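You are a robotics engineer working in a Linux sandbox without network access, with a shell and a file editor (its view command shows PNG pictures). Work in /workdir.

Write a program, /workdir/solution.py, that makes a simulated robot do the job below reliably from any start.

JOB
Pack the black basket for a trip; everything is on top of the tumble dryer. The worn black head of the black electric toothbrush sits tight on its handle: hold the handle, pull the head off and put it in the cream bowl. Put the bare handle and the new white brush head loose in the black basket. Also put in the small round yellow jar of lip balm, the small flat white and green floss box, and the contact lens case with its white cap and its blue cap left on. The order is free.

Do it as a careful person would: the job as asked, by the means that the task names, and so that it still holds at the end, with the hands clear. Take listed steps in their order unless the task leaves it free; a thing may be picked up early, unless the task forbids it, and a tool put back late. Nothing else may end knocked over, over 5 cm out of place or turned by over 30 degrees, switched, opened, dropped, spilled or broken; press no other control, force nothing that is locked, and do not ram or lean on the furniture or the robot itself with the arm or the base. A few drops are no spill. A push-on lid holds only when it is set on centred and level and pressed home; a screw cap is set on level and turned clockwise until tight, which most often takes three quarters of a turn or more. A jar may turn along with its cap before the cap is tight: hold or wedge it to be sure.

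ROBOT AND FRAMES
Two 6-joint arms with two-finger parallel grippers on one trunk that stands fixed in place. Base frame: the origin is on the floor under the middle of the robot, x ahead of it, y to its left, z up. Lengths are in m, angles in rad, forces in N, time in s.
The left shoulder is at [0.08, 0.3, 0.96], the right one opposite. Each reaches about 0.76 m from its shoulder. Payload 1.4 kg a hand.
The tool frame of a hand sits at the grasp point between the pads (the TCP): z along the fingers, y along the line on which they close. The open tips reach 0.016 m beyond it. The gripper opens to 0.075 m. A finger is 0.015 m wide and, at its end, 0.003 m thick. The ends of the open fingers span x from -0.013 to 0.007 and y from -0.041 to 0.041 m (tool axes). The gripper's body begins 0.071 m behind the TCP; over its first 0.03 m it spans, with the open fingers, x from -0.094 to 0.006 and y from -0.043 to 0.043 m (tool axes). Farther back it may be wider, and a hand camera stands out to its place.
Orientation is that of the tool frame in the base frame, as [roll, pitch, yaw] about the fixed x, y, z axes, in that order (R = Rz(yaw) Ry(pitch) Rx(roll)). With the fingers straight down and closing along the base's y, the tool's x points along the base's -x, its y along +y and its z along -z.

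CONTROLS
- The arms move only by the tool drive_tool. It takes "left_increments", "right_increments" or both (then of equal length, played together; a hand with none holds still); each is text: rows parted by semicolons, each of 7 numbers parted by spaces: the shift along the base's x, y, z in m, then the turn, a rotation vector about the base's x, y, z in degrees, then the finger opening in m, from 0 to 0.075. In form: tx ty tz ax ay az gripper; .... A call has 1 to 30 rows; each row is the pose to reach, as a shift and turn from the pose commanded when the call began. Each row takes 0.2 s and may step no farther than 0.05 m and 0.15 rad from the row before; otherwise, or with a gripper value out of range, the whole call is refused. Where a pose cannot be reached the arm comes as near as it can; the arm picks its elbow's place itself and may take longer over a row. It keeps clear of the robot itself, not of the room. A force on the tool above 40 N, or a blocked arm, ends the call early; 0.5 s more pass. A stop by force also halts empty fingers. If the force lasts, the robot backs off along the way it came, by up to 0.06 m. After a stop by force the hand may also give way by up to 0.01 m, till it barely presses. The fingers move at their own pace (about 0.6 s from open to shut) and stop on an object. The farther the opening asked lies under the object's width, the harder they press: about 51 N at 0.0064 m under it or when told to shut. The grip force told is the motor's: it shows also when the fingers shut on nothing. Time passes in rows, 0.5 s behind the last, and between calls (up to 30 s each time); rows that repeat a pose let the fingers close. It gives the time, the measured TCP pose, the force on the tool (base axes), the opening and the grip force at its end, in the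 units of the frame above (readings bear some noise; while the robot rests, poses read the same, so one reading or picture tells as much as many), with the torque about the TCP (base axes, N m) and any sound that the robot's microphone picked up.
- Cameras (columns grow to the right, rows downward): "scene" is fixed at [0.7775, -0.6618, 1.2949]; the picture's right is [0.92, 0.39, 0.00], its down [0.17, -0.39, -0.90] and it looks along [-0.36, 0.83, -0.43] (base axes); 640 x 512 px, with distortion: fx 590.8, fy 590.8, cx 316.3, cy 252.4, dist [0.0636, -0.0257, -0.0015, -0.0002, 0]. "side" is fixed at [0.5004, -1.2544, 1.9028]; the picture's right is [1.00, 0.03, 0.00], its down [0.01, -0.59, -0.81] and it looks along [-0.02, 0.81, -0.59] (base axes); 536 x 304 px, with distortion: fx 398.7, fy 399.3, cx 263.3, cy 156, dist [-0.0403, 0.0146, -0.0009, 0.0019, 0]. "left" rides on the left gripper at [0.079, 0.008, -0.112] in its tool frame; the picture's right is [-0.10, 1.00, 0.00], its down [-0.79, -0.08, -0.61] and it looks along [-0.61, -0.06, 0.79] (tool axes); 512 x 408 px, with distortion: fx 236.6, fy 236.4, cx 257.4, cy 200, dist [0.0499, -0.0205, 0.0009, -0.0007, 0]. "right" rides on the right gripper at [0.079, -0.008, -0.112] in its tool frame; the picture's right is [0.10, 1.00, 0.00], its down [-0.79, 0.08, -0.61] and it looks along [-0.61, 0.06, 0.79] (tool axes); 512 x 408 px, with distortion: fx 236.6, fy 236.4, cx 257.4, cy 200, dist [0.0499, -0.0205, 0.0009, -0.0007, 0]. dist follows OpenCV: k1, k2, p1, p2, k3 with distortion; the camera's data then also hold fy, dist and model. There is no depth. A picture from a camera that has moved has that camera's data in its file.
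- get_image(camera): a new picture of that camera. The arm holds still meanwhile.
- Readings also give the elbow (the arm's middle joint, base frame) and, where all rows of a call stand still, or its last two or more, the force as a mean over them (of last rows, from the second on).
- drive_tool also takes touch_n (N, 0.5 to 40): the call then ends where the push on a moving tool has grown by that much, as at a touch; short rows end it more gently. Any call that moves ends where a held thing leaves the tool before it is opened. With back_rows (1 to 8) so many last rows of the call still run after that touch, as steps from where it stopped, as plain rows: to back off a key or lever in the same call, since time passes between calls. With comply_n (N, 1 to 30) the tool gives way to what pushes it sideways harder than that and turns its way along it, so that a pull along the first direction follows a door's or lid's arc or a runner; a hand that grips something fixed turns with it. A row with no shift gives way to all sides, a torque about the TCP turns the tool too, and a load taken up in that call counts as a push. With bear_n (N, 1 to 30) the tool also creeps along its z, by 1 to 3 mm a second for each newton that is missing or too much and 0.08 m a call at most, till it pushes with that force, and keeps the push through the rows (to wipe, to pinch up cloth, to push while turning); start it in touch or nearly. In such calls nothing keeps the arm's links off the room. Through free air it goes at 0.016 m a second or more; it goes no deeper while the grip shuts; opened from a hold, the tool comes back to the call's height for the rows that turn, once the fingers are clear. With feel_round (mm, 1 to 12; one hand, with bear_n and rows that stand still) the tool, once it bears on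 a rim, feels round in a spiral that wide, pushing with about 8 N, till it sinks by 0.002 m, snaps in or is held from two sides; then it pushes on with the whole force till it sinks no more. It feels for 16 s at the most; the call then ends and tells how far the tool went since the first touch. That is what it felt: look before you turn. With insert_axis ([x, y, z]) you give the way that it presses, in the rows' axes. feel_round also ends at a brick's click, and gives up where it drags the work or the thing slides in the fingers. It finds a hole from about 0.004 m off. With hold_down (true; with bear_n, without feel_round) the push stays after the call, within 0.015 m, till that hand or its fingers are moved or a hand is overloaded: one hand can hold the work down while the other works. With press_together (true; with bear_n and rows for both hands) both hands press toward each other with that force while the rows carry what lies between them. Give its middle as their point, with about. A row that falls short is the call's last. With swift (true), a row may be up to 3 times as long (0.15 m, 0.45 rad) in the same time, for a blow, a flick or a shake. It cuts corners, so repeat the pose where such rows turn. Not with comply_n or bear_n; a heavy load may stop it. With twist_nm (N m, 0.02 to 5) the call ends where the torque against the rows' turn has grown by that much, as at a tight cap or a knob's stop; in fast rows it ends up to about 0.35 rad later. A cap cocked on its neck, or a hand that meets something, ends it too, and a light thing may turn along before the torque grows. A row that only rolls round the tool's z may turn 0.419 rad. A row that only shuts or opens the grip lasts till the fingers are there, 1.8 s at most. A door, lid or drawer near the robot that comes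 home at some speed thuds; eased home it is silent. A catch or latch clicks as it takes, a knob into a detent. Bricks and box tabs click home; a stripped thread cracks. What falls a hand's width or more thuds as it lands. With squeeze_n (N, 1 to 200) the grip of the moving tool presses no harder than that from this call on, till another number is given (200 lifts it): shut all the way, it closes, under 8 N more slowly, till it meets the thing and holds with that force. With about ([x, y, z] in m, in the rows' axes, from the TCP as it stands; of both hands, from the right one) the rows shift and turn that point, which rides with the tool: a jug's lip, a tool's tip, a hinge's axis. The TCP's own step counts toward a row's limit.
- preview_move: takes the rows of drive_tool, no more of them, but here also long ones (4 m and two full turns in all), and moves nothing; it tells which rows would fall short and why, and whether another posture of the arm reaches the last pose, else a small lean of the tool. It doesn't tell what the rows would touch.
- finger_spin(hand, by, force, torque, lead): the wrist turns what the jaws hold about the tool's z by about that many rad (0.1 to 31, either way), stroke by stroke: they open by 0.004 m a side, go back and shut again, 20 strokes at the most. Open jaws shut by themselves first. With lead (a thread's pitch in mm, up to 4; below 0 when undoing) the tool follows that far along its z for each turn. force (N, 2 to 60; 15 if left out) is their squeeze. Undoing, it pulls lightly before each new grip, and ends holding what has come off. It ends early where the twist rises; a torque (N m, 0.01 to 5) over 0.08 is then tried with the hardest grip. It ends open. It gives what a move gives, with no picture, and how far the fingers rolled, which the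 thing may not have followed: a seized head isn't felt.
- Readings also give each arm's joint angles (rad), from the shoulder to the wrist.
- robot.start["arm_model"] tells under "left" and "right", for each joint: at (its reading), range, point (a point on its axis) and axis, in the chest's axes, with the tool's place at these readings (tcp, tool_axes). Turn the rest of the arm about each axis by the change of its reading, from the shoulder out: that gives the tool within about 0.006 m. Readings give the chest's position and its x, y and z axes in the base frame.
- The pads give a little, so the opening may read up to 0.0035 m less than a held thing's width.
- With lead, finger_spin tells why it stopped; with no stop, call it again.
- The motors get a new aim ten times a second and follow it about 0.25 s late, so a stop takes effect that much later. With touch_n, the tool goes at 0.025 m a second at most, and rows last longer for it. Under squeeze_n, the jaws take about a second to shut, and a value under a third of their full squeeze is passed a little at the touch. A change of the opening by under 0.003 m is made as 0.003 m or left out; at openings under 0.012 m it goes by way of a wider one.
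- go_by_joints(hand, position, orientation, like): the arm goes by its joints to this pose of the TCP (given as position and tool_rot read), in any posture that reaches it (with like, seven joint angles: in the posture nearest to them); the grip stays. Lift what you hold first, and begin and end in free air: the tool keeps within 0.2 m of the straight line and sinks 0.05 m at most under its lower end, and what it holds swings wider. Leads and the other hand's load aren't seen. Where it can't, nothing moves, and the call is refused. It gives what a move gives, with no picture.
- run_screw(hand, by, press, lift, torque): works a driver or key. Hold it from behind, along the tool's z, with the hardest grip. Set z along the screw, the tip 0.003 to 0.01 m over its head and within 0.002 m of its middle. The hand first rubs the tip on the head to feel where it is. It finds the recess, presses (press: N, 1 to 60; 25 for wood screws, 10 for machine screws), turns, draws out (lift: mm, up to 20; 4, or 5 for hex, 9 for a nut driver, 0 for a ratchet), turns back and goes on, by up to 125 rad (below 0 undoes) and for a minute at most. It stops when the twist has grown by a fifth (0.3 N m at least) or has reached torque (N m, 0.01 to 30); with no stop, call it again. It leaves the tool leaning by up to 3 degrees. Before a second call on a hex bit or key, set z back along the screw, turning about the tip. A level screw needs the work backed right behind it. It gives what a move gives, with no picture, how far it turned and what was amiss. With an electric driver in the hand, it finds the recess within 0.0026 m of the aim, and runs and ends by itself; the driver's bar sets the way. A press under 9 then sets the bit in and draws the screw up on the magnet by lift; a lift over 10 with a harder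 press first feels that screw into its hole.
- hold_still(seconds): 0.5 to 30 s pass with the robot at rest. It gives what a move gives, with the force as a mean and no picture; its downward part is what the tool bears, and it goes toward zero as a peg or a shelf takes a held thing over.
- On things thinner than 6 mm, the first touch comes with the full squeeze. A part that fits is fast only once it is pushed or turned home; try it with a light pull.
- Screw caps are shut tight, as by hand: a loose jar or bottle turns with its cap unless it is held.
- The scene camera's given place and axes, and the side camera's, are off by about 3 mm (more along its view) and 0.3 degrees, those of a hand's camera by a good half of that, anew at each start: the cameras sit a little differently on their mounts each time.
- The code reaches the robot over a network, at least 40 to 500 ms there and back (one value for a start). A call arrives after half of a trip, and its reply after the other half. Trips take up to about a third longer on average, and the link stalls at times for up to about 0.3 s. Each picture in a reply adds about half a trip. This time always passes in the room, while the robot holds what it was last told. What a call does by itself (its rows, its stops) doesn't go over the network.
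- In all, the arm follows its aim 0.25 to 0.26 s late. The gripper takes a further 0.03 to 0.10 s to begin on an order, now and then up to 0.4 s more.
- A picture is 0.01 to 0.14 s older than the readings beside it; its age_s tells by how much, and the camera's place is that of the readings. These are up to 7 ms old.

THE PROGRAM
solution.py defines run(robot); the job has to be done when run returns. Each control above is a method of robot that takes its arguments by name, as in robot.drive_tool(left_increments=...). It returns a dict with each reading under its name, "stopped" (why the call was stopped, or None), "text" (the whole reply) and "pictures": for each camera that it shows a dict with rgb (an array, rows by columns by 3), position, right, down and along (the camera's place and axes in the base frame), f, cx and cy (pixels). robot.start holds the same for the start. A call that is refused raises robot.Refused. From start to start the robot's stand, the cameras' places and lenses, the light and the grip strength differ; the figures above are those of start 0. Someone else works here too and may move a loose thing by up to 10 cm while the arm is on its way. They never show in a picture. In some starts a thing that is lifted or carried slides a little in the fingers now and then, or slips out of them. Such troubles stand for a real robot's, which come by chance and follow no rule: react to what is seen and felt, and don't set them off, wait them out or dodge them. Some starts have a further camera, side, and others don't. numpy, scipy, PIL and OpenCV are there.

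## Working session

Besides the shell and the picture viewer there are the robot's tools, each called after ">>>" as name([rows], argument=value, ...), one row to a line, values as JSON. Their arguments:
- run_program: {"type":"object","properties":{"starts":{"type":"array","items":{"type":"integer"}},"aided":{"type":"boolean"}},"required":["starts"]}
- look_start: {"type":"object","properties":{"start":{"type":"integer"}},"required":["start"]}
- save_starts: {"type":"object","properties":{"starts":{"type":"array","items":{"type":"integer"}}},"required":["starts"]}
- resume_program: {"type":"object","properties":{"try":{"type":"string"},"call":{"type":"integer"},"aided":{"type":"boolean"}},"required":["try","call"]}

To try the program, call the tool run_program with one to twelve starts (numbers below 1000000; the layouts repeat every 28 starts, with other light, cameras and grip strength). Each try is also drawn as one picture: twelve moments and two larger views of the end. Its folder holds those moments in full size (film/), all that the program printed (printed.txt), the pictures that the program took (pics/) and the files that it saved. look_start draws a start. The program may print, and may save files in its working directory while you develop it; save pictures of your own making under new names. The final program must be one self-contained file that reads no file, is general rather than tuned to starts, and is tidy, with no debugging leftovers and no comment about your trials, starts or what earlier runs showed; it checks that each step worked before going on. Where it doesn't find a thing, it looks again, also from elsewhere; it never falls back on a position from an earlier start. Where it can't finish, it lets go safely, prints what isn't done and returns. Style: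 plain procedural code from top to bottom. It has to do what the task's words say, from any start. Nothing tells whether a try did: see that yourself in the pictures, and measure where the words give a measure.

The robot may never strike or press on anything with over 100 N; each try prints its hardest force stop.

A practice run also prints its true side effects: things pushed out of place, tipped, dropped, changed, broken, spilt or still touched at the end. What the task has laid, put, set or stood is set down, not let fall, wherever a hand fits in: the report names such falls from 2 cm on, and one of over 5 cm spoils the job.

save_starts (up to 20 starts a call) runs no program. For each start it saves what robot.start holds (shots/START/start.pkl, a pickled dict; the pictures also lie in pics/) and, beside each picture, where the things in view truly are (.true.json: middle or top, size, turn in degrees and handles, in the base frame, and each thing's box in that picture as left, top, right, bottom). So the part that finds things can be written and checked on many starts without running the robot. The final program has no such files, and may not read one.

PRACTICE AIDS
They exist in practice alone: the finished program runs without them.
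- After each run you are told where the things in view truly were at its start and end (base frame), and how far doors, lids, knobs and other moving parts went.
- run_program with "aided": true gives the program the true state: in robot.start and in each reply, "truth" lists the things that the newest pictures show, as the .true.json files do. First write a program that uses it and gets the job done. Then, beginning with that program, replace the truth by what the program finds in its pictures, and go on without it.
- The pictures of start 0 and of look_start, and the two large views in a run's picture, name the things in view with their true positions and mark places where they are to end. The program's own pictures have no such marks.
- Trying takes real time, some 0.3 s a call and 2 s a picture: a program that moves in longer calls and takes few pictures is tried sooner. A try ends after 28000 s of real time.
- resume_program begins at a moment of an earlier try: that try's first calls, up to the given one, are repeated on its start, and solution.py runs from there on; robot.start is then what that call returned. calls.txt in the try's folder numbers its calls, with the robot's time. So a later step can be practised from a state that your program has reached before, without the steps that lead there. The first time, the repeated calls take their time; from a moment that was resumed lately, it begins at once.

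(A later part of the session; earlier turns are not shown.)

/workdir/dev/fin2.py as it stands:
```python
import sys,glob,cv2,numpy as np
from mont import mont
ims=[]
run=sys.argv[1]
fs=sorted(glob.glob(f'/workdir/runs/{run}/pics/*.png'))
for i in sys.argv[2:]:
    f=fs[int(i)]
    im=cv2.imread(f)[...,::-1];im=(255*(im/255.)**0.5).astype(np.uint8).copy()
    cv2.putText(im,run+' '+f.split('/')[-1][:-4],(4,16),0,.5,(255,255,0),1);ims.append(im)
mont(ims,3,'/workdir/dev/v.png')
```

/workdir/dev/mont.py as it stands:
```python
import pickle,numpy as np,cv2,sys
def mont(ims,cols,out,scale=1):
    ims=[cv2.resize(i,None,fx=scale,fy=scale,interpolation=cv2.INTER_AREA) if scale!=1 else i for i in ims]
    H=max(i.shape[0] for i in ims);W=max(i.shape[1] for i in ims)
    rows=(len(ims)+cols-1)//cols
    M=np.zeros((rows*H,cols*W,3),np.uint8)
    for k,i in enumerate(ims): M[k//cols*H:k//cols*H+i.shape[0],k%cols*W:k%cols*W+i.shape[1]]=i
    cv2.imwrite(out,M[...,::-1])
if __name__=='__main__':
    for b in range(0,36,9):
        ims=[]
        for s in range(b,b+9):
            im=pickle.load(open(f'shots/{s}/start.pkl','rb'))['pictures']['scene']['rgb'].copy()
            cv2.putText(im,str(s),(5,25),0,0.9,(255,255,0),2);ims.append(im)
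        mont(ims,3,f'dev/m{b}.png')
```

View /workdir/dev/v.png

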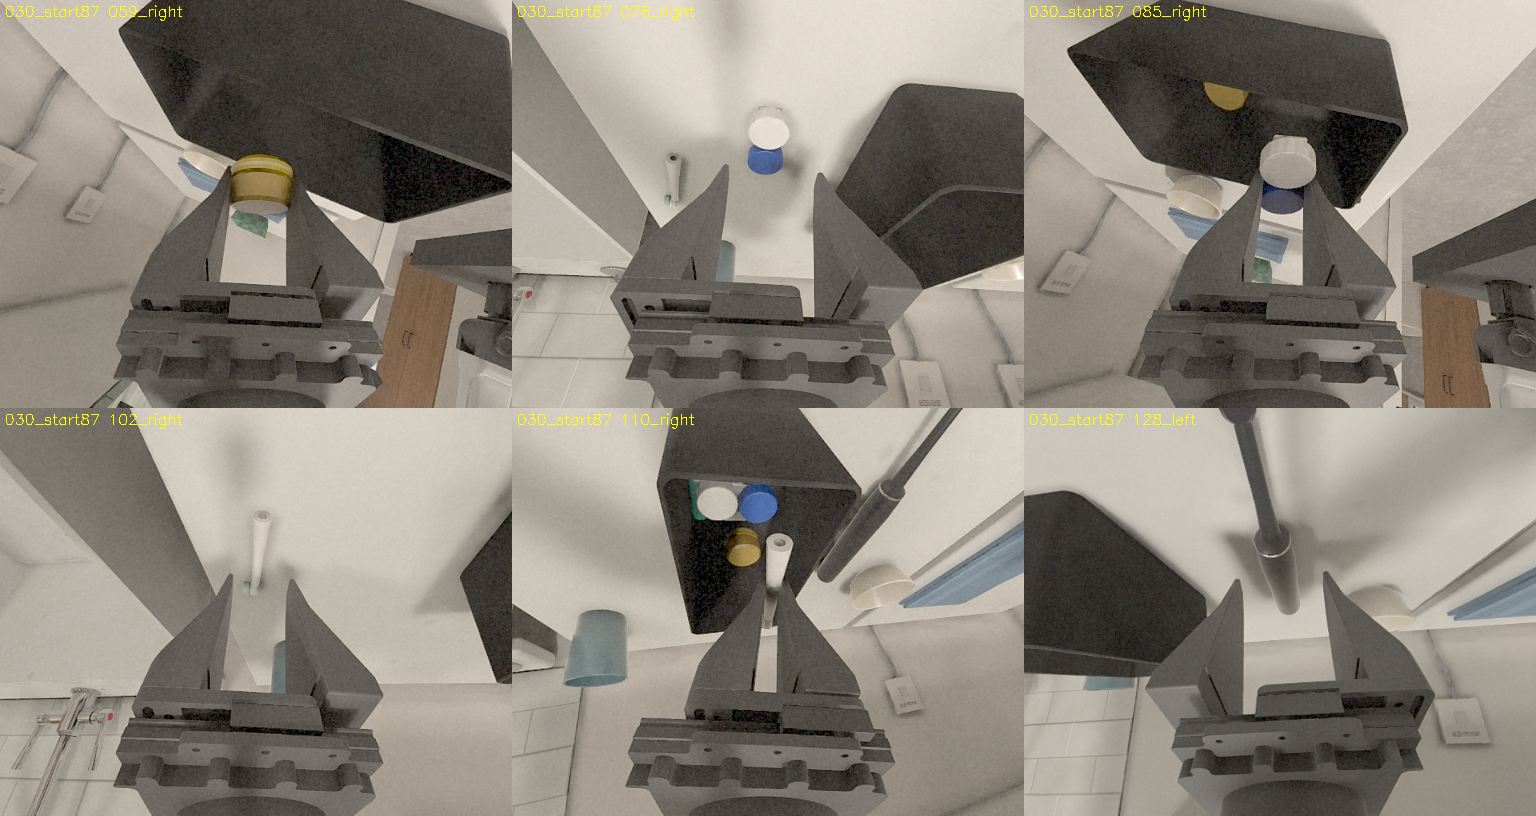

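>>> run_program(starts=[92,93,94,95,96,97,98,99,100,101,102,103], aided=false)

```text
start 92: the program ran to its end; ended at 316 s after 196 calls; force stops 0; side effects: none; picture: runs/031_start92/film.png
truly, at the start (base frame, m): electric toothbrush middle [0.506, 0.17, 0.866], turned -90.0 degrees; black brush basket top [0.48, 0.03, 0.853], turned 0.0 degrees; lip balm jar middle [0.54, -0.08, 0.863], turned -90.0 degrees; sealed floss box middle [0.47, 0.27, 0.858], turned -90.0 degrees; contact lens case middle [0.45, -0.09, 0.856], turned 0.0 degrees; new brush head middle [0.519, -0.181, 0.856], turned 0.0 degrees; tumble dryer water tank middle [0.378, 0.258, 0.768], slid to 0.0 (shut 0.0, open 0.2); worn brush head middle [0.389, 0.17, 0.865], turned -90.0 degrees; tumble dryer start button middle [0.304, -0.185, 0.76], slid to -0.0 (shut 0.0, open 0.002); washing machine start button middle [0.324, 0.445, 0.76], slid to -0.0 (shut 0.0, open 0.002); lather bowl middle [0.6, 0.27, 0.873], turned -90.0 degrees; white lens case cap middle [0.434, -0.09, 0.86], turned 0.0 degrees; blue lens case cap middle [0.466, -0.09, 0.86], turned 0.0 degrees; tumble dryer program dial middle [0.296, 0.075, 0.776], turned to 0.0 degrees (shut 0.0, open 315.0); black brush basket middle [0.48, 0.03, 0.895], turned 0.0 degrees; blue hand towel middle [0.581, 0.535, 0.858], its own corners [[0.428, 0.434, 0.855], [0.728, 0.434, 0.854], [0.729, 0.442, 0.863], [0.431, 0.443, 0.864]], 58% lying open
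truly, at the end (base frame, m): electric toothbrush middle [0.48, 0.017, 0.884], turned -91.0 degrees; black brush basket top [0.48, 0.03, 0.853], turned 0.0 degrees; lip balm jar middle [0.527, 0.047, 0.867], turned -83.0 degrees; sealed floss box middle [0.443, 0.022, 0.862], turned 178.0 degrees; new brush head middle [0.461, 0.041, 0.876], turned 19.0 degrees; tumble dryer water tank middle [0.378, 0.258, 0.768], slid to 0.0 (shut 0.0, open 0.2); worn brush head middle [0.597, 0.284, 0.884], turned -4.0 degrees; tumble dryer start button middle [0.304, -0.185, 0.76], slid to -0.0 (shut 0.0, open 0.002); lather bowl middle [0.6, 0.27, 0.873], turned -90.0 degrees; blue hand towel middle [0.581, 0.535, 0.858], its own corners [[0.428, 0.434, 0.855], [0.728, 0.434, 0.854], [0.729, 0.442, 0.863], [0.431, 0.443, 0.864]], 58% lying open; tumble dryer program dial middle [0.296, 0.075, 0.776], turned to 0.0 degrees (shut 0.0, open 315.0); tumble dryer power button middle [0.304, -0.08, 0.76], slid to -0.0 (shut 0.0, open 0.002); blue lens case cap middle [0.492, 0.049, 0.864], turned 88.0 degrees; black brush basket middle [0.48, 0.03, 0.895], turned 0.0 degrees; white lens case cap middle [0.491, 0.017, 0.864], turned 88.0 degrees; washing machine program dial middle [0.316, 0.705, 0.776], turned to 0.0 degrees (shut 0.0, open 315.0)
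truly, parts that move: tumble dryer water tank slides from 0 (shut) to 200 (open) mm: 0 at the start, 0 to 0 on the way, 0 at the end; tumble dryer start button slides from 0 (shut) to 2 (open) mm: -0 at the start, -0 to -0 on the way, -0 at the end; washing machine start button slides from 0 (shut) to 2 (open) mm: -0 at the start, -0 to -0 on the way, -0 at the end; tumble dryer program dial turns from 0 (shut) to 315 (open) degrees: 0 at the start, 0 to 0 on the way, 0 at the end; washing machine program dial turns from 0 (shut) to 315 (open) degrees: 0 at the start, 0 to 0 on the way, 0 at the end; toothbrush power button slides from 0 (shut) to 3 (open) mm: -0 at the start, -0 to -0 on the way, -0 at the end; tumble dryer door turns from 0 (shut) to 130 (open) degrees: 0 at the start, 0 to 0 on the way, 0 at the end; tumble dryer power button slides from 0 (shut) to 2 (open) mm: -0 at the start, -0 to -0 on the way, -0 at the end

start 93: the program ran to its end; ended at 337 s after 206 calls; force stops 0; side effects: none; picture: runs/031_start93/film.png
truly, at the start (base frame, m): electric toothbrush middle [0.556, 0.12, 0.866], turned -90.0 degrees; black brush basket top [0.53, -0.02, 0.853], turned 0.0 degrees; lip balm jar middle [0.59, -0.13, 0.863], turned -90.0 degrees; sealed floss box middle [0.52, 0.22, 0.858], turned -90.0 degrees; contact lens case middle [0.5, -0.14, 0.856], turned 0.0 degrees; new brush head middle [0.569, -0.231, 0.856], turned 0.0 degrees; tumble dryer start button middle [0.354, -0.235, 0.76], slid to -0.0 (shut 0.0, open 0.002); tumble dryer water tank middle [0.428, 0.208, 0.768], slid to 0.0 (shut 0.0, open 0.2); washing machine start button middle [0.374, 0.395, 0.76], slid to -0.0 (shut 0.0, open 0.002);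 white lens case cap middle [0.484, -0.14, 0.86], turned 0.0 degrees; worn brush head middle [0.439, 0.12, 0.865], turned -90.0 degrees; blue lens case cap middle [0.516, -0.14, 0.86], turned 0.0 degrees; tumble dryer power button middle [0.354, -0.13, 0.76], slid to -0.0 (shut 0.0, open 0.002); washing machine power button middle [0.374, 0.5, 0.76], slid to -0.0 (shut 0.0, open 0.002); lather bowl middle [0.65, 0.22, 0.873], turned -90.0 degrees; blue hand towel middle [0.631, 0.485, 0.858], its own corners [[0.478, 0.384, 0.855], [0.778, 0.384, 0.854], [0.779, 0.392, 0.863], [0.481, 0.393, 0.864]], 58% lying open
truly, at the end (base frame, m): electric toothbrush middle [0.541, -0.035, 0.891], turned 53.0 degrees; black brush basket top [0.53, -0.021, 0.853], turned 0.0 degrees; lip balm jar middle [0.58, -0.005, 0.867], turned -76.0 degrees; sealed floss box middle [0.51, -0.026, 0.862], turned -176.0 degrees; new brush head middle [0.528, -0.012, 0.883], turned 108.0 degrees; tumble dryer start button middle [0.354, -0.235, 0.76], slid to -0.0 (shut 0.0, open 0.002); tumble dryer water tank middle [0.428, 0.208, 0.768], slid to 0.0 (shut 0.0, open 0.2); tumble dryer power button middle [0.354, -0.13, 0.76], slid to -0.0 (shut 0.0, open 0.002); blue hand towel middle [0.631, 0.485, 0.858], its own corners [[0.478, 0.384, 0.855], [0.778, 0.384, 0.854], [0.779, 0.392, 0.863], [0.481, 0.393, 0.864]], 58% lying open; washing machine program dial middle [0.366, 0.655, 0.776], turned to 0.0 degrees (shut 0.0, open 315.0); lather bowl middle [0.65, 0.22, 0.873], turned -90.0 degrees; worn brush head middle [0.661, 0.218, 0.88], turned 160.0 degrees; black brush basket middle [0.53, -0.021, 0.895], turned 0.0 degrees; tumble dryer program dial middle [0.346, 0.025, 0.776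], turned to 0.0 degrees (shut 0.0, open 315.0); laundry pod middle [0.545, 0.728, 0.863], turned -93.0 degrees
truly, parts that move: tumble dryer start button slides from 0 (shut) to 2 (open) mm: -0 at the start, -0 to -0 on the way, -0 at the end; tumble dryer water tank slides from 0 (shut) to 200 (open) mm: 0 at the start, 0 to 0 on the way, 0 at the end; washing machine start button slides from 0 (shut) to 2 (open) mm: -0 at the start, -0 to -0 on the way, -0 at the end; tumble dryer power button slides from 0 (shut) to 2 (open) mm: -0 at the start, -0 to -0 on the way, -0 at the end; washing machine power button slides from 0 (shut) to 2 (open) mm: -0 at the start, -0 to -0 on the way, -0 at the end; tumble dryer program dial turns from 0 (shut) to 315 (open) degrees: 0 at the start, 0 to 0 on the way, 0 at the end; washing machine program dial turns from 0 (shut) to 315 (open) degrees: 0 at the start, 0 to 0 on the way, 0 at the end; tumble dryer door turns from 0 (shut) to 130 (open) degrees: 0 at the start, 0 to 0 on the way, 0 at the end

start 94: the program ran to its end; ended at 366 s after 220 calls; force stops 0; side effects: none; picture: runs/031_start94/film.png
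truly, at the start (base frame, m): electric toothbrush middle [0.506, 0.22, 0.866], turned -90.0 degrees; black brush basket top [0.48, 0.08, 0.853], turned 0.0 degrees; lip balm jar middle [0.54, -0.03, 0.863], turned -90.0 degrees; sealed floss box middle [0.47, 0.32, 0.858], turned -90.0 degrees; new brush head middle [0.519, -0.131, 0.856], turned 0.0 degrees; worn brush head middle [0.389, 0.22, 0.865], turned -90.0 degrees; tumble dryer water tank middle [0.378, 0.308, 0.768], slid to 0.0 (shut 0.0, open 0.2); lather bowl middle [0.6, 0.32, 0.873], turned -90.0 degrees; tumble dryer start button middle [0.304, -0.135, 0.76], slid to -0.0 (shut 0.0, open 0.002); tumble dryer program dial middle [0.296, 0.125, 0.776], turned to 0.0 degrees (shut 0.0, open 315.0); black brush basket middle [0.48, 0.08, 0.895], turned 0.0 degrees; washing machine start button middle [0.324, 0.495, 0.76], slid to -0.0 (shut 0.0, open 0.002); white lens case cap middle [0.434, -0.04, 0.86], turned 0.0 degrees; blue lens case cap middle [0.466, -0.04, 0.86], turned 0.0 degrees; blue hand towel middle [0.581, 0.585, 0.858], its own corners [[0.428, 0.484, 0.855], [0.728, 0.484, 0.854], [0.729, 0.492, 0.863], [0.431, 0.493, 0.864]], 58% lying open; tooth mug middle [0.7, -0.1, 0.898], turned -90.0 degrees
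truly, at the end (base frame, m): electric toothbrush middle [0.472, 0.08, 0.884], turned 79.0 degrees; lip balm jar middle [0.53, 0.1, 0.867], turned -74.0 degrees; sealed floss box middle [0.451, 0.076, 0.862], turned -176.0 degrees; new brush head middle [0.46, 0.111, 0.861], turned -89.0 degrees; tumble dryer water tank middle [0.378, 0.308, 0.768], slid to 0.0 (shut 0.0, open 0.2); worn brush head middle [0.602, 0.322, 0.882], turned -149.0 degrees; lather bowl middle [0.6, 0.32, 0.873], turned -90.0 degrees; tumble dryer program dial middle [0.296, 0.125, 0.776], turned to 0.0 degrees (shut 0.0, open 315.0); black brush basket middle [0.48, 0.08, 0.895], turned 0.0 degrees; white lens case cap middle [0.489, 0.091, 0.864], turned -85.0 degrees; tumble dryer start button middle [0.304, -0.135, 0.76], slid to -0.0 (shut 0.0, open 0.002); blue lens case cap middle [0.492, 0.059, 0.864], turned -85.0 degrees; blue hand towel middle [0.581, 0.585, 0.858], its own corners [[0.428, 0.484, 0.855], [0.728, 0.484, 0.854], [0.729, 0.492, 0.863], [0.431, 0.493, 0.864]], 58% lying open
truly, parts that move: tumble dryer water tank slides from 0 (shut) to 200 (open) mm: 0 at the start, 0 to 0 on the way, 0 at the end; tumble dryer start button slides from 0 (shut) to 2 (open) mm: -0 at the start, -0 to -0 on the way, -0 at the end; tumble dryer program dial turns from 0 (shut) to 315 (open) degrees: 0 at the start, 0 to 0 on the way, 0 at the end; washing machine start button slides from 0 (shut) to 2 (open) mm: -0 at the start, -0 to -0 on the way, -0 at the end; tumble dryer power button slides from 0 (shut) to 2 (open) mm: -0 at the start, -0 to -0 on the way, -0 at the end; tumble dryer drum turns from 0 (shut) to 120 (open) degrees: 0 at the start, 0 to 0 on the way, 0 at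 the end; toothbrush power button slides from 0 (shut) to 3 (open) mm: -0 at the start, -0 to -0 on the way, -0 at the end; tumble dryer door turns from 0 (shut) to 130 (open) degrees: 0 at the start, 0 to 0 on the way, 0 at the end

start 95: the program ran to its end; ended at 372 s after 197 calls; force stops 0; side effects: none; picture: runs/031_start95/film.png
truly, at the start (base frame, m): electric toothbrush middle [0.506, 0.17, 0.866], turned -90.0 degrees; lip balm jar middle [0.54, -0.08, 0.863], turned -90.0 degrees; sealed floss box middle [0.47, 0.27, 0.858], turned -90.0 degrees; contact lens case middle [0.45, -0.09, 0.856], turned 0.0 degrees; new brush head middle [0.519, -0.181, 0.856], turned 0.0 degrees; tumble dryer water tank middle [0.378, 0.258, 0.768], slid to 0.0 (shut 0.0, open 0.2); worn brush head middle [0.389, 0.17, 0.865], turned -90.0 degrees; tumble dryer start button middle [0.304, -0.185, 0.76], slid to -0.0 (shut 0.0, open 0.002); lather bowl middle [0.6, 0.27, 0.873], turned -90.0 degrees; white lens case cap middle [0.434, -0.09, 0.86], turned 0.0 degrees; blue lens case cap middle [0.466, -0.09, 0.86], turned 0.0 degrees; black brush basket middle [0.48, 0.03, 0.895], turned 0.0 degrees; blue hand towel middle [0.581, 0.535, 0.858], its own corners [[0.428, 0.434, 0.855], [0.728, 0.434, 0.854], [0.729, 0.442, 0.863], [0.431, 0.443, 0.864]], 58% lying open; tooth mug middle [0.7, -0.15, 0.898], turned -90.0 degrees
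truly, at the end (base frame, m): electric toothbrush middle [0.475, 0.018, 0.884], turned -99.0 degrees; black brush basket top [0.48, 0.029, 0.853], turned 0.0 degrees; lip balm jar middle [0.514, 0.042, 0.867], turned -88.0 degrees; sealed floss box middle [0.442, 0.018, 0.862], turned -178.0 degrees; new brush head middle [0.437, 0.051, 0.87], turned -61.0 degrees; tumble dryer water tank middle [0.378, 0.258, 0.768], slid to 0.0 (shut 0.0, open 0.2); tumble dryer start button middle [0.304, -0.185, 0.76], slid to -0.0 (shut 0.0, open 0.002); worn brush head middle [0.601, 0.259, 0.882], turned 70.0 degrees; lather bowl middle [0.6, 0.27, 0.873], turned -90.0 degrees; blue hand towel middle [0.581, 0.535, 0.858], its own corners [[0.428, 0.434, 0.855], [0.728, 0.434, 0.854], [0.729, 0.442, 0.863], [0.431, 0.443, 0.864]], 58% lying open; tumble dryer power button middle [0.304, -0.08, 0.76], slid to -0.0 (shut 0.0, open 0.002); black brush basket middle [0.48, 0.029, 0.895], turned 0.0 degrees; tooth mug middle [0.7, -0.15, 0.898], turned -90.0 degrees
truly, parts that move: tumble dryer water tank slides from 0 (shut) to 200 (open) mm: 0 at the start, 0 to 0 on the way, 0 at the end; tumble dryer start button slides from 0 (shut) to 2 (open) mm: -0 at the start, -0 to -0 on the way, -0 at the end; tumble dryer program dial turns from 0 (shut) to 315 (open) degrees: 0 at the start, 0 to 0 on the way, 0 at the end; washing machine program dial turns from 0 (shut) to 315 (open) degrees: 0 at the start, 0 to 0 on the way, 0 at the end; toothbrush power button slides from 0 (shut) to 3 (open) mm: -0 at the start, -0 to -0 on the way, -0 at the end; tumble dryer power button slides from 0 (shut) to 2 (open) mm: -0 at the start, -0 to -0 on the way, -0 at the end

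start 96: the program ran to its end; ended at 389 s after 207 calls; force stops 0; side effects: none; picture: runs/031_start96/film.png
truly, at the start (base frame, m): electric toothbrush middle [0.556, 0.12, 0.866], turned -90.0 degrees; black brush basket top [0.53, -0.02, 0.853], turned 0.0 degrees; lip balm jar middle [0.59, -0.13, 0.863], turned -90.0 degrees; sealed floss box middle [0.52, 0.22, 0.858], turned -90.0 degrees; contact lens case middle [0.5, -0.14, 0.856], turned 0.0 degrees; new brush head middle [0.569, -0.231, 0.856], turned 0.0 degrees; tumble dryer start button middle [0.354, -0.235, 0.76], slid to -0.0 (shut 0.0, open 0.002); tumble dryer water tank middle [0.428, 0.208, 0.768], slid to 0.0 (shut 0.0, open 0.2); washing machine start button middle [0.374, 0.395, 0.76], slid to -0.0 (shut 0.0, open 0.002); white lens case cap middle [0.484, -0.14, 0.86], turned 0.0 degrees; worn brush head middle [0.439, 0.12, 0.865], turned -90.0 degrees; blue lens case cap middle [0.516, -0.14, 0.86], turned 0.0 degrees; tumble dryer power button middle [0.354, -0.13, 0.76], slid to -0.0 (shut 0.0, open 0.002); washing machine power button middle [0.374, 0.5, 0.76], slid to -0.0 (shut 0.0, open 0.002); lather bowl middle [0.65, 0.22, 0.873], turned -90.0 degrees; blue hand towel middle [0.631, 0.485, 0.858], its own corners [[0.478, 0.384, 0.855], [0.778, 0.384, 0.854], [0.779, 0.392, 0.863], [0.481, 0.393, 0.864]], 58% lying open
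truly, at the end (base frame, m): electric toothbrush middle [0.539, -0.041, 0.89], turned -41.0 degrees; black brush basket top [0.53, -0.02, 0.853], turned 0.0 degrees; lip balm jar middle [0.578, -0.011, 0.867], turned -72.0 degrees; sealed floss box middle [0.514, -0.028, 0.862], turned -177.0 degrees; new brush head middle [0.507, -0.012, 0.889], turned 97.0 degrees; tumble dryer start button middle [0.354, -0.235, 0.76], slid to -0.0 (shut 0.0, open 0.002); tumble dryer water tank middle [0.428, 0.208, 0.768], slid to 0.0 (shut 0.0, open 0.2); tumble dryer power button middle [0.354, -0.13, 0.76], slid to -0.0 (shut 0.0, open 0.002); blue hand towel middle [0.631, 0.485, 0.858], its own corners [[0.478, 0.384, 0.855], [0.778, 0.384, 0.854], [0.779, 0.392, 0.863], [0.481, 0.393, 0.864]], 58% lying open; lather bowl middle [0.65, 0.22, 0.873], turned -90.0 degrees; worn brush head middle [0.652, 0.212, 0.88], turned 81.0 degrees; black brush basket middle [0.53, -0.02, 0.895], turned 0.0 degrees; blue lens case cap middle [0.502, -0.001, 0.883], turned 82.0 degrees
truly, parts that move: tumble dryer start button slides from 0 (shut) to 2 (open) mm: -0 at the start, -0 to -0 on the way, -0 at the end; tumble dryer water tank slides from 0 (shut) to 200 (open) mm: 0 at the start, 0 to 0 on the way, 0 at the end; washing machine start button slides from 0 (shut) to 2 (open) mm: -0 at the start, -0 to -0 on the way, -0 at the end; tumble dryer power button slides from 0 (shut) to 2 (open) mm: -0 at the start, -0 to -0 on the way, -0 at the end; washing machine power button slides from 0 (shut) to 2 (open) mm: -0 at the start, -0 to -0 on the way, -0 at the end; tumble dryer program dial turns from 0 (shut) to 315 (open) degrees: 0 at the start, 0 to 0 on the way, 0 at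 the end; toothbrush power button slides from 0 (shut) to 3 (open) mm: -0 at the start, -0 to -0 on the way, -0 at the end; washing machine program dial turns from 0 (shut) to 315 (open) degrees: 0 at the start, 0 to 0 on the way, 0 at the end

start 97: the program ran to its end; ended at 320 s after 197 calls; force stops 0; side effects: none; picture: runs/031_start97/film.png
truly, at the start (base frame, m): electric toothbrush middle [0.505, 0.22, 0.866], turned -90.0 degrees; black brush basket top [0.48, 0.08, 0.853], turned 0.0 degrees; lip balm jar middle [0.54, -0.03, 0.863], turned -90.0 degrees; sealed floss box middle [0.47, 0.32, 0.858], turned -90.0 degrees; contact lens case middle [0.45, -0.04, 0.856], turned 0.0 degrees; new brush head middle [0.519, -0.131, 0.856], turned 0.0 degrees; worn brush head middle [0.389, 0.22, 0.865], turned -90.0 degrees; tumble dryer water tank middle [0.378, 0.308, 0.768], slid to 0.0 (shut 0.0, open 0.2); lather bowl middle [0.6, 0.32, 0.873], turned -90.0 degrees; tumble dryer program dial middle [0.296, 0.125, 0.776], turned to 0.0 degrees (shut 0.0, open 315.0); black brush basket middle [0.48, 0.08, 0.895], turned 0.0 degrees; washing machine start button middle [0.324, 0.495, 0.76], slid to -0.0 (shut 0.0, open 0.002); white lens case cap middle [0.434, -0.04, 0.86], turned 0.0 degrees; blue lens case cap middle [0.466, -0.04, 0.86], turned 0.0 degrees; blue hand towel middle [0.581, 0.585, 0.858], its own corners [[0.428, 0.484, 0.855], [0.728, 0.484, 0.854], [0.729, 0.492, 0.863], [0.431, 0.493, 0.864]], 58% lying open; tooth mug middle [0.7, -0.1, 0.898], turned -90.0 degrees
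truly, at the end (base frame, m): electric toothbrush middle [0.472, 0.091, 0.895], turned 90.0 degrees; lip balm jar middle [0.516, 0.094, 0.867], turned -75.0 degrees; sealed floss box middle [0.443, 0.073, 0.862], turned -180.0 degrees; new brush head middle [0.449, 0.088, 0.876], turned 64.0 degrees; worn brush head middle [0.593, 0.318, 0.881], turned 9.0 degrees; lather bowl middle [0.6, 0.32, 0.873], turned -90.0 degrees; tumble dryer start button middle [0.304, -0.135, 0.76], slid to -0.0 (shut 0.0, open 0.002); blue lens case cap middle [0.483, 0.099, 0.864], turned 87.0 degrees; black brush basket middle [0.478, 0.08, 0.895], turned 0.0 degrees; white lens case cap middle [0.481, 0.067, 0.864], turned 87.0 degrees; blue hand towel middle [0.581, 0.585, 0.858], its own corners [[0.428, 0.484, 0.855], [0.728, 0.484, 0.854], [0.729, 0.492, 0.863], [0.431, 0.493, 0.864]], 58% lying open
truly, parts that move: tumble dryer water tank slides from 0 (shut) to 200 (open) mm: 0 at the start, 0 to 0 on the way, 0 at the end; tumble dryer program dial turns from 0 (shut) to 315 (open) degrees: 0 at the start, 0 to 0 on the way, 0 at the end; washing machine start button slides from 0 (shut) to 2 (open) mm: -0 at the start, -0 to -0 on the way, -0 at the end; tumble dryer power button slides from 0 (shut) to 2 (open) mm: -0 at the start, -0 to -0 on the way, -0 at the end; toothbrush power button slides from 0 (shut) to 3 (open) mm: -0 at the start, -0 to -0 on the way, -0 at the end; tumble dryer start button slides from 0 (shut) to 2 (open) mm: -0 at the start, -0 to -0 on the way, -0 at the end

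start 98: the program ran to its end; ended at 407 s after 197 calls; force stops 0; side effects: none; picture: runs/031_start98/film.png
truly, at the start (base frame, m): electric toothbrush middle [0.506, 0.17, 0.866], turned -90.0 degrees; black brush basket top [0.48, 0.03, 0.853], turned 0.0 degrees; lip balm jar middle [0.54, -0.08, 0.863], turned -90.0 degrees; sealed floss box middle [0.47, 0.27, 0.858], turned -90.0 degrees; contact lens case middle [0.45, -0.09, 0.856], turned 0.0 degrees; new brush head middle [0.519, -0.181, 0.856], turned 0.0 degrees; tumble dryer water tank middle [0.378, 0.258, 0.768], slid to 0.0 (shut 0.0, open 0.2); worn brush head middle [0.389, 0.17, 0.865], turned -90.0 degrees; washing machine start button middle [0.324, 0.445, 0.76], slid to -0.0 (shut 0.0, open 0.002); lather bowl middle [0.6, 0.27, 0.873], turned -90.0 degrees; white lens case cap middle [0.434, -0.09, 0.86], turned 0.0 degrees; blue lens case cap middle [0.466, -0.09, 0.86], turned 0.0 degrees; tumble dryer program dial middle [0.296, 0.075, 0.776], turned to 0.0 degrees (shut 0.0, open 315.0); black brush basket middle [0.48, 0.03, 0.895], turned 0.0 degrees; blue hand towel middle [0.581, 0.535, 0.858], its own corners [[0.428, 0.434, 0.855], [0.728, 0.434, 0.854], [0.729, 0.442, 0.863], [0.431, 0.443, 0.864]], 58% lying open; tooth mug middle [0.7, -0.15, 0.898], turned -90.0 degrees
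truly, at the end (base frame, m): electric toothbrush middle [0.477, 0.014, 0.884], turned 87.0 degrees; black brush basket top [0.478, 0.03, 0.853], turned 0.0 degrees; lip balm jar middle [0.523, 0.047, 0.867], turned -78.0 degrees; sealed floss box middle [0.447, 0.023, 0.862], turned 180.0 degrees; new brush head middle [0.461, 0.042, 0.876], turned 86.0 degrees; tumble dryer water tank middle [0.378, 0.258, 0.768], slid to 0.0 (shut 0.0, open 0.2); worn brush head middle [0.598, 0.276, 0.882], turned 22.0 degrees; tumble dryer start button middle [0.304, -0.185, 0.76], slid to -0.0 (shut 0.0, open 0.002); lather bowl middle [0.6, 0.27, 0.873], turned -90.0 degrees; blue hand towel middle [0.581, 0.535, 0.858], its own corners [[0.428, 0.434, 0.855], [0.728, 0.434, 0.854], [0.729, 0.442, 0.863], [0.431, 0.443, 0.864]], 58% lying open; tumble dryer program dial middle [0.296, 0.075, 0.776], turned to 0.0 degrees (shut 0.0, open 315.0); blue lens case cap middle [0.483, 0.05, 0.864], turned 91.0 degrees; tumble dryer power button middle [0.304, -0.08, 0.76], slid to -0.0 (shut 0.0, open 0.002); black brush basket middle [0.478, 0.03, 0.895], turned 0.0 degrees; white lens case cap middle [0.483, 0.018, 0.864], turned 91.0 degrees; laundry pod middle [0.499, 0.73, 0.863], turned -86.0 degrees
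truly, parts that move: tumble dryer water tank slides from 0 (shut) to 200 (open) mm: 0 at the start, 0 to 0 on the way, 0 at the end; washing machine start button slides from 0 (shut) to 2 (open) mm: -0 at the start, -0 to -0 on the way, -0 at the end; tumble dryer program dial turns from 0 (shut) to 315 (open) degrees: 0 at the start, 0 to 0 on the way, 0 at the end; washing machine program dial turns from 0 (shut) to 315 (open) degrees: 0 at the start, 0 to 0 on the way, 0 at the end; tumble dryer door turns from 0 (shut) to 130 (open) degrees: 0 at the start, 0 to 0 on the way, 0 at the end; toothbrush power button slides from 0 (shut) to 3 (open) mm: -0 at the start, -0 to -0 on the way, -0 at the end; tumble dryer start button slides from 0 (shut) to 2 (open) mm: -0 at the start, -0 to -0 on the way, -0 at the end; tumble dryer power button slides from 0 (shut) to 2 (open) mm: -0 at the start, -0 to -0 on the way, -0 at the end

start 99: the program ran to its end; ended at 345 s after 200 calls; force stops 0; side effects: none; picture: runs/031_start99/film.png
truly, at the start (base frame, m): electric toothbrush middle [0.556, 0.12, 0.866], turned -90.0 degrees; black brush basket top [0.53, -0.02, 0.853], turned 0.0 degrees; lip balm jar middle [0.59, -0.13, 0.863], turned -90.0 degrees; sealed floss box middle [0.52, 0.22, 0.858], turned -90.0 degrees; contact lens case middle [0.5, -0.14, 0.856], turned 0.0 degrees; new brush head middle [0.569, -0.231, 0.856], turned 0.0 degrees; tumble dryer start button middle [0.354, -0.235, 0.76], slid to -0.0 (shut 0.0, open 0.002); tumble dryer water tank middle [0.428, 0.208, 0.768], slid to 0.0 (shut 0.0, open 0.2); washing machine start button middle [0.374, 0.395, 0.76], slid to -0.0 (shut 0.0, open 0.002);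 white lens case cap middle [0.484, -0.14, 0.86], turned 0.0 degrees; worn brush head middle [0.439, 0.12, 0.865], turned -90.0 degrees; blue lens case cap middle [0.516, -0.14, 0.86], turned 0.0 degrees; tumble dryer power button middle [0.354, -0.13, 0.76], slid to -0.0 (shut 0.0, open 0.002); washing machine power button middle [0.374, 0.5, 0.76], slid to -0.0 (shut 0.0, open 0.002); lather bowl middle [0.65, 0.22, 0.873], turned -90.0 degrees; tumble dryer program dial middle [0.346, 0.025, 0.776], turned to 0.0 degrees (shut 0.0, open 315.0)
truly, at the end (base frame, m): electric toothbrush middle [0.519, -0.014, 0.89], turned -151.0 degrees; black brush basket top [0.53, -0.019, 0.853], turned 1.0 degrees; lip balm jar middle [0.575, -0.003, 0.867], turned -23.0 degrees; sealed floss box middle [0.511, -0.032, 0.862], turned -176.0 degrees; contact lens case middle [0.54, -0.015, 0.867], turned 94.0 degrees; new brush head middle [0.489, 0.003, 0.862], turned -92.0 degrees; washing machine start button middle [0.374, 0.395, 0.76], slid to -0.0 (shut 0.0, open 0.002); tumble dryer start button middle [0.354, -0.235, 0.76], slid to -0.0 (shut 0.0, open 0.002); tumble dryer water tank middle [0.428, 0.208, 0.768], slid to 0.0 (shut 0.0, open 0.2); tumble dryer power button middle [0.354, -0.13, 0.76], slid to -0.0 (shut 0.0, open 0.002); blue hand towel middle [0.631, 0.485, 0.858], its own corners [[0.478, 0.384, 0.855], [0.778, 0.384, 0.854], [0.779, 0.392, 0.863], [0.481, 0.393, 0.864]], 58% lying open; lather bowl middle [0.65, 0.22, 0.873], turned -90.0 degrees; worn brush head middle [0.659, 0.211, 0.88], turned 175.0 degrees; tumble dryer program dial middle [0.346, 0.025, 0.776], turned to 0.0 degrees (shut 0.0, open 315.0); black brush basket middle [0.53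, -0.019, 0.895], turned 1.0 degrees; white lens case cap middle [0.545, -0.031, 0.869], turned 94.0 degrees
truly, parts that move: tumble dryer start button slides from 0 (shut) to 2 (open) mm: -0 at the start, -0 to -0 on the way, -0 at the end; tumble dryer water tank slides from 0 (shut) to 200 (open) mm: 0 at the start, 0 to 0 on the way, 0 at the end; washing machine start button slides from 0 (shut) to 2 (open) mm: -0 at the start, -0 to -0 on the way, -0 at the end; tumble dryer power button slides from 0 (shut) to 2 (open) mm: -0 at the start, -0 to -0 on the way, -0 at the end; washing machine power button slides from 0 (shut) to 2 (open) mm: -0 at the start, -0 to -0 on the way, -0 at the end; tumble dryer program dial turns from 0 (shut) to 315 (open) degrees: 0 at the start, 0 to 0 on the way, 0 at the end; toothbrush power button slides from 0 (shut) to 3 (open) mm: -0 at the start, -0 to -0 on the way, -0 at the end; washing machine program dial turns from 0 (shut) to 315 (open) degrees: 0 at the start, 0 to 0 on the way, 0 at the end

start 100: the program ran to its end; ended at 321 s after 203 calls; force stops 0; side effects: none; picture: runs/031_start100/film.png
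truly, at the start (base frame, m): electric toothbrush middle [0.506, 0.22, 0.866], turned -90.0 degrees; black brush basket top [0.48, 0.08, 0.853], turned 0.0 degrees; lip balm jar middle [0.54, -0.03, 0.863], turned -90.0 degrees; sealed floss box middle [0.47, 0.32, 0.858], turned -90.0 degrees; contact lens case middle [0.45, -0.04, 0.856], turned 0.0 degrees; new brush head middle [0.519, -0.131, 0.856], turned 0.0 degrees; worn brush head middle [0.389, 0.22, 0.865], turned -90.0 degrees; tumble dryer water tank middle [0.378, 0.308, 0.768], slid to 0.0 (shut 0.0, open 0.2); lather bowl middle [0.6, 0.32, 0.873], turned -90.0 degrees; tumble dryer program dial middle [0.296, 0.125, 0.776], turned to 0.0 degrees (shut 0.0, open 315.0); black brush basket middle [0.48, 0.08, 0.895], turned 0.0 degrees; washing machine start button middle [0.324, 0.495, 0.76], slid to -0.0 (shut 0.0, open 0.002); white lens case cap middle [0.434, -0.04, 0.86], turned 0.0 degrees; blue lens case cap middle [0.466, -0.04, 0.86], turned 0.0 degrees; blue hand towel middle [0.581, 0.585, 0.858], its own corners [[0.428, 0.484, 0.855], [0.728, 0.484, 0.854], [0.729, 0.492, 0.863], [0.431, 0.493, 0.864]], 58% lying open; tooth mug middle [0.7, -0.1, 0.898], turned -90.0 degrees
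truly, at the end (base frame, m): electric toothbrush middle [0.497, 0.051, 0.885], turned 52.0 degrees; black brush basket top [0.485, 0.062, 0.853], turned 12.0 degrees; lip balm jar middle [0.533, 0.088, 0.867], turned -72.0 degrees; sealed floss box middle [0.452, 0.057, 0.862], turned -169.0 degrees; new brush head middle [0.455, 0.063, 0.876], turned 96.0 degrees; tumble dryer water tank middle [0.378, 0.308, 0.768], slid to 0.0 (shut 0.0, open 0.2); lather bowl middle [0.6, 0.32, 0.873], turned -90.0 degrees; worn brush head middle [0.613, 0.322, 0.881], turned -164.0 degrees; tumble dryer start button middle [0.304, -0.135, 0.76], slid to -0.0 (shut 0.0, open 0.002); tumble dryer program dial middle [0.296, 0.125, 0.776], turned to 0.0 degrees (shut 0.0, open 315.0); blue lens case cap middle [0.495, 0.085, 0.865], turned 100.0 degrees; black brush basket middle [0.485, 0.062, 0.895], turned 12.0 degrees; blue hand towel middle [0.581, 0.585, 0.858], its own corners [[0.428, 0.484, 0.855], [0.728, 0.484, 0.854], [0.729, 0.492, 0.863], [0.431, 0.493, 0.864]], 58% lying open; white lens case cap middle [0.501, 0.053, 0.865], turned 100.0 degrees
truly, parts that move: tumble dryer water tank slides from 0 (shut) to 200 (open) mm: 0 at the start, 0 to 0 on the way, 0 at the end; tumble dryer program dial turns from 0 (shut) to 315 (open) degrees: 0 at the start, 0 to 0 on the way, 0 at the end; washing machine start button slides from 0 (shut) to 2 (open) mm: -0 at the start, -0 to -0 on the way, -0 at the end; tumble dryer power button slides from 0 (shut) to 2 (open) mm: -0 at the start, -0 to -0 on the way, -0 at the end; tumble dryer door turns from 0 (shut) to 130 (open) degrees: 0 at the start, 0 to 0 on the way, 0 at the end; washing machine program dial turns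 from 0 (shut) to 315 (open) degrees: 0 at the start, 0 to 0 on the way, 0 at the end; toothbrush power button slides from 0 (shut) to 3 (open) mm: -0 at the start, -0 to -0 on the way, -0 at the end; tumble dryer start button slides from 0 (shut) to 2 (open) mm: -0 at the start, -0 to -0 on the way, -0 at the end

start 101: the program ran to its end; ended at 325 s after 201 calls; force stops 0; side effects: none; picture: runs/031_start101/film.png
truly, at the start (base frame, m): electric toothbrush middle [0.506, 0.17, 0.866], turned -90.0 degrees; black brush basket top [0.48, 0.03, 0.853], turned 0.0 degrees; lip balm jar middle [0.54, -0.08, 0.863], turned -90.0 degrees; sealed floss box middle [0.47, 0.27, 0.858], turned -90.0 degrees; contact lens case middle [0.45, -0.09, 0.856], turned 0.0 degrees; new brush head middle [0.519, -0.181, 0.856], turned 0.0 degrees; tumble dryer water tank middle [0.378, 0.258, 0.768], slid to 0.0 (shut 0.0, open 0.2); worn brush head middle [0.389, 0.17, 0.865], turned -90.0 degrees; tumble dryer start button middle [0.304, -0.185, 0.76], slid to -0.0 (shut 0.0, open 0.002); lather bowl middle [0.6, 0.27, 0.873], turned -90.0 degrees; washing machine start button middle [0.324, 0.445, 0.76], slid to -0.0 (shut 0.0, open 0.002); white lens case cap middle [0.434, -0.09, 0.86], turned 0.0 degrees; blue lens case cap middle [0.466, -0.09, 0.86], turned 0.0 degrees; tumble dryer program dial middle [0.296, 0.075, 0.776], turned to 0.0 degrees (shut 0.0, open 315.0); black brush basket middle [0.48, 0.03, 0.895], turned 0.0 degrees; blue hand towel middle [0.581, 0.535, 0.858], its own corners [[0.428, 0.434, 0.855], [0.728, 0.434, 0.854], [0.729, 0.442, 0.863], [0.431, 0.443, 0.864]], 58% lying open
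truly, at the end (base frame, m): electric toothbrush middle [0.491, 0.032, 0.884], turned 70.0 degrees; black brush basket top [0.48, 0.03, 0.853], turned 0.0 degrees; lip balm jar middle [0.537, 0.048, 0.867], turned -84.0 degrees; sealed floss box middle [0.442, 0.022, 0.862], turned -180.0 degrees; new brush head middle [0.461, 0.062, 0.869], turned -63.0 degrees; tumble dryer water tank middle [0.378, 0.258, 0.768], slid to 0.0 (shut 0.0, open 0.2); worn brush head middle [0.603, 0.279, 0.882], turned 145.0 degrees; tumble dryer start button middle [0.304, -0.185, 0.76], slid to -0.0 (shut 0.0, open 0.002); lather bowl middle [0.6, 0.27, 0.873], turned -90.0 degrees; blue hand towel middle [0.581, 0.535, 0.858], its own corners [[0.428, 0.434, 0.855], [0.728, 0.434, 0.854], [0.729, 0.442, 0.863], [0.431, 0.443, 0.864]], 58% lying open; tumble dryer program dial middle [0.296, 0.075, 0.776], turned to 0.0 degrees (shut 0.0, open 315.0); blue lens case cap middle [0.492, 0.047, 0.864], turned 83.0 degrees; black brush basket middle [0.48, 0.03, 0.895], turned 0.0 degrees; tumble dryer power button middle [0.304, -0.08, 0.76], slid to -0.0 (shut 0.0, open 0.002); white lens case cap middle [0.488, 0.015, 0.864], turned 83.0 degrees; tooth mug middle [0.7, -0.15, 0.898], turned -90.0 degrees
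truly, parts that move: tumble dryer water tank slides from 0 (shut) to 200 (open) mm: 0 at the start, 0 to 0 on the way, 0 at the end; tumble dryer start button slides from 0 (shut) to 2 (open) mm: -0 at the start, -0 to -0 on the way, -0 at the end; washing machine start button slides from 0 (shut) to 2 (open) mm: -0 at the start, -0 to -0 on the way, -0 at the end; tumble dryer program dial turns from 0 (shut) to 315 (open) degrees: 0 at the start, 0 to 0 on the way, 0 at the end; tumble dryer power button slides from 0 (shut) to 2 (open) mm: -0 at the start, -0 to -0 on the way, -0 at the end; washing machine program dial turns from 0 (shut) to 315 (open) degrees: 0 at the start, 0 to 0 on the way, 0 at the end; tumble dryer door turns from 0 (shut) to 130 (open) degrees: 0 at the start, 0 to 0 on the way, 0 at the end; toothbrush power button slides from 0 (shut) to 3 (open) mm: -0 at the start, -0 to -0 on the way, -0 at the end

start 102: the program ran to its end; ended at 366 s after 206 calls; force stops 0; side effects: none; picture: runs/031_start102/film.png
truly, at the start (base frame, m): electric toothbrush middle [0.556, 0.12, 0.866], turned -90.0 degrees; black brush basket top [0.53, -0.02, 0.853], turned 0.0 degrees; lip balm jar middle [0.59, -0.13, 0.863], turned -90.0 degrees; sealed floss box middle [0.52, 0.22, 0.858], turned -90.0 degrees; contact lens case middle [0.5, -0.14, 0.856], turned 0.0 degrees; new brush head middle [0.569, -0.231, 0.856], turned 0.0 degrees; tumble dryer start button middle [0.354, -0.235, 0.76], slid to -0.0 (shut 0.0, open 0.002); tumble dryer water tank middle [0.428, 0.208, 0.768], slid to 0.0 (shut 0.0, open 0.2); washing machine start button middle [0.374, 0.395, 0.76], slid to -0.0 (shut 0.0, open 0.002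); worn brush head middle [0.439, 0.12, 0.865], turned -90.0 degrees; white lens case cap middle [0.484, -0.14, 0.86], turned 0.0 degrees; blue lens case cap middle [0.516, -0.14, 0.86], turned 0.0 degrees; tumble dryer power button middle [0.354, -0.13, 0.76], slid to -0.0 (shut 0.0, open 0.002); washing machine power button middle [0.374, 0.5, 0.76], slid to -0.0 (shut 0.0, open 0.002); lather bowl middle [0.65, 0.22, 0.873], turned -90.0 degrees; blue hand towel middle [0.631, 0.485, 0.858], its own corners [[0.478, 0.384, 0.855], [0.778, 0.384, 0.854], [0.779, 0.392, 0.863], [0.481, 0.393, 0.864]], 58% lying open
truly, at the end (base frame, m): electric toothbrush middle [0.52, -0.018, 0.891], turned 109.0 degrees; black brush basket top [0.512, -0.027, 0.853], turned 1.0 degrees; lip balm jar middle [0.561, -0.01, 0.867], turned -67.0 degrees; sealed floss box middle [0.497, -0.039, 0.862], turned -176.0 degrees; new brush head middle [0.528, -0.018, 0.86], turned -21.0 degrees; tumble dryer start button middle [0.354, -0.235, 0.76], slid to -0.0 (shut 0.0, open 0.002); tumble dryer water tank middle [0.428, 0.208, 0.768], slid to 0.0 (shut 0.0, open 0.2); tumble dryer power button middle [0.354, -0.13, 0.76], slid to -0.0 (shut 0.0, open 0.002); blue hand towel middle [0.631, 0.485, 0.858], its own corners [[0.478, 0.384, 0.855], [0.778, 0.384, 0.854], [0.779, 0.392, 0.863], [0.481, 0.393, 0.864]], 58% lying open; lather bowl middle [0.648, 0.217, 0.873], turned -78.0 degrees; worn brush head middle [0.663, 0.21, 0.882], turned -54.0 degrees; black brush basket middle [0.512, -0.027, 0.895], turned 1.0 degrees
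truly, parts that move: tumble dryer start button slides from 0 (shut) to 2 (open) mm: -0 at the start, -0 to -0 on the way, -0 at the end; tumble dryer water tank slides from 0 (shut) to 200 (open) mm: 0 at the start, 0 to 0 on the way, 0 at the end; washing machine start button slides from 0 (shut) to 2 (open) mm: -0 at the start, -0 to -0 on the way, -0 at the end; tumble dryer power button slides from 0 (shut) to 2 (open) mm: -0 at the start, -0 to -0 on the way, -0 at the end; washing machine power button slides from 0 (shut) to 2 (open) mm: -0 at the start, -0 to -0 on the way, -0 at the end; tumble dryer program dial turns from 0 (shut) to 315 (open) degrees: 0 at the start, 0 to 0 on the way, 0 at the end; hot tap turns from 0 (shut) to 85 (open) degrees: 0 at the start, 0 to 0 on the way, 0 at the end; tumble dryer door turns from 0 (shut) to 130 (open) degrees: 0 at the start, 0 to 0 on the way, 0 at the end

start 103: the program ran to its end; ended at 336 s after 199 calls; force stops 0; side effects: none; picture: runs/031_start103/film.png
truly, at the start (base frame, m): electric toothbrush middle [0.506, 0.22, 0.866], turned -90.0 degrees; black brush basket top [0.48, 0.08, 0.853], turned 0.0 degrees; lip balm jar middle [0.54, -0.03, 0.863], turned -90.0 degrees; sealed floss box middle [0.47, 0.32, 0.858], turned -90.0 degrees; contact lens case middle [0.45, -0.04, 0.856], turned 0.0 degrees; new brush head middle [0.519, -0.131, 0.856], turned 0.0 degrees; worn brush head middle [0.389, 0.22, 0.865], turned -90.0 degrees; tumble dryer water tank middle [0.378, 0.308, 0.768], slid to 0.0 (shut 0.0, open 0.2); lather bowl middle [0.6, 0.32, 0.873], turned -90.0 degrees; tumble dryer start button middle [0.304, -0.135, 0.76], slid to -0.0 (shut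 0.0, open 0.002); tumble dryer program dial middle [0.296, 0.125, 0.776], turned to 0.0 degrees (shut 0.0, open 315.0); black brush basket middle [0.48, 0.08, 0.895], turned 0.0 degrees; white lens case cap middle [0.434, -0.04, 0.86], turned 0.0 degrees; blue lens case cap middle [0.466, -0.04, 0.86], turned 0.0 degrees; tumble dryer power button middle [0.304, -0.03, 0.76], slid to -0.0 (shut 0.0, open 0.002); blue hand towel middle [0.581, 0.585, 0.858], its own corners [[0.428, 0.484, 0.855], [0.728, 0.484, 0.854], [0.729, 0.492, 0.863], [0.431, 0.493, 0.864]], 58% lying open
truly, at the end (base frame, m): electric toothbrush middle [0.483, 0.077, 0.884], turned -99.0 degrees; lip balm jar middle [0.527, 0.101, 0.867], turned -82.0 degrees; new brush head middle [0.457, 0.114, 0.87], turned 166.0 degrees; tumble dryer water tank middle [0.378, 0.308, 0.768], slid to 0.0 (shut 0.0, open 0.2); lather bowl middle [0.6, 0.32, 0.873], turned -90.0 degrees; worn brush head middle [0.613, 0.315, 0.882], turned 111.0 degrees; tumble dryer program dial middle [0.296, 0.125, 0.776], turned to 0.0 degrees (shut 0.0, open 315.0); tumble dryer start button middle [0.304, -0.135, 0.76], slid to -0.0 (shut 0.0, open 0.002); white lens case cap middle [0.48, 0.096, 0.864], turned -89.0 degrees; black brush basket middle [0.48, 0.08, 0.895], turned 0.0 degrees; blue lens case cap middle [0.481, 0.064, 0.864], turned -89.0 degrees; blue hand towel middle [0.581, 0.585, 0.858], its own corners [[0.428, 0.484, 0.855], [0.728, 0.484, 0.854], [0.729, 0.492, 0.863], [0.431, 0.493, 0.864]], 58% lying open; tumble dryer power button middle [0.304, -0.03, 0.76], slid to -0.0 (shut 0.0, open 0.002)
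truly, parts that move: tumble dryer water tank slides from 0 (shut) to 200 (open) mm: 0 at the start, 0 to 0 on the way, 0 at the end; tumble dryer start button slides from 0 (shut) to 2 (open) mm: -0 at the start, -0 to -0 on the way, -0 at the end; tumble dryer program dial turns from 0 (shut) to 315 (open) degrees: 0 at the start, 0 to 0 on the way, 0 at the end; tumble dryer power button slides from 0 (shut) to 2 (open) mm: -0 at the start, -0 to -0 on the way, -0 at the end; toothbrush power button slides from 0 (shut) to 3 (open) mm: -0 at the start, -0 to -0 on the way, -0 at the end
```

```bash
cd /workdir; for s in 92 93 94 95 96 97 98 99 100 101 102 103; do echo "$s: $(cat runs/031_start$s/printed.txt | head -3) | $(ls runs/031_start$s/pics/*.png | wc -l) pics"; done; cd dev; ls ../runs/031_start100/pics/*.png | xargs -n1 basename | tr '\n' ' '; python fin2.py 031_start100 10 11 12 13 14 15 16 17 18 19 20 21
```

```text
92:  | 28 pics
93:  | 30 pics
94:  | 31 pics
95:  | 28 pics
96:  | 30 pics
97:  | 28 pics
98:  | 29 pics
99:  | 29 pics
100:  | 31 pics
101:  | 29 pics
102:  | 30 pics
103:  | 28 pics
000_left.png 000_right.png 000_scene.png 000_side.png 003_left.png 006_left.png 008_left.png 012_right.png 015_right.png 017_right.png 021_left.png 030_left.png 048_right.png 058_right.png 074_right.png 083_right.png 099_right.png 102_right.png 104_right.png 113_right.png 130_left.png 163_left.png 179_left.png 208_right.png 210_right.png 225_left.png 227_left.png 230_left.png 233_right.png 235_right.png 237_right.png 
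```

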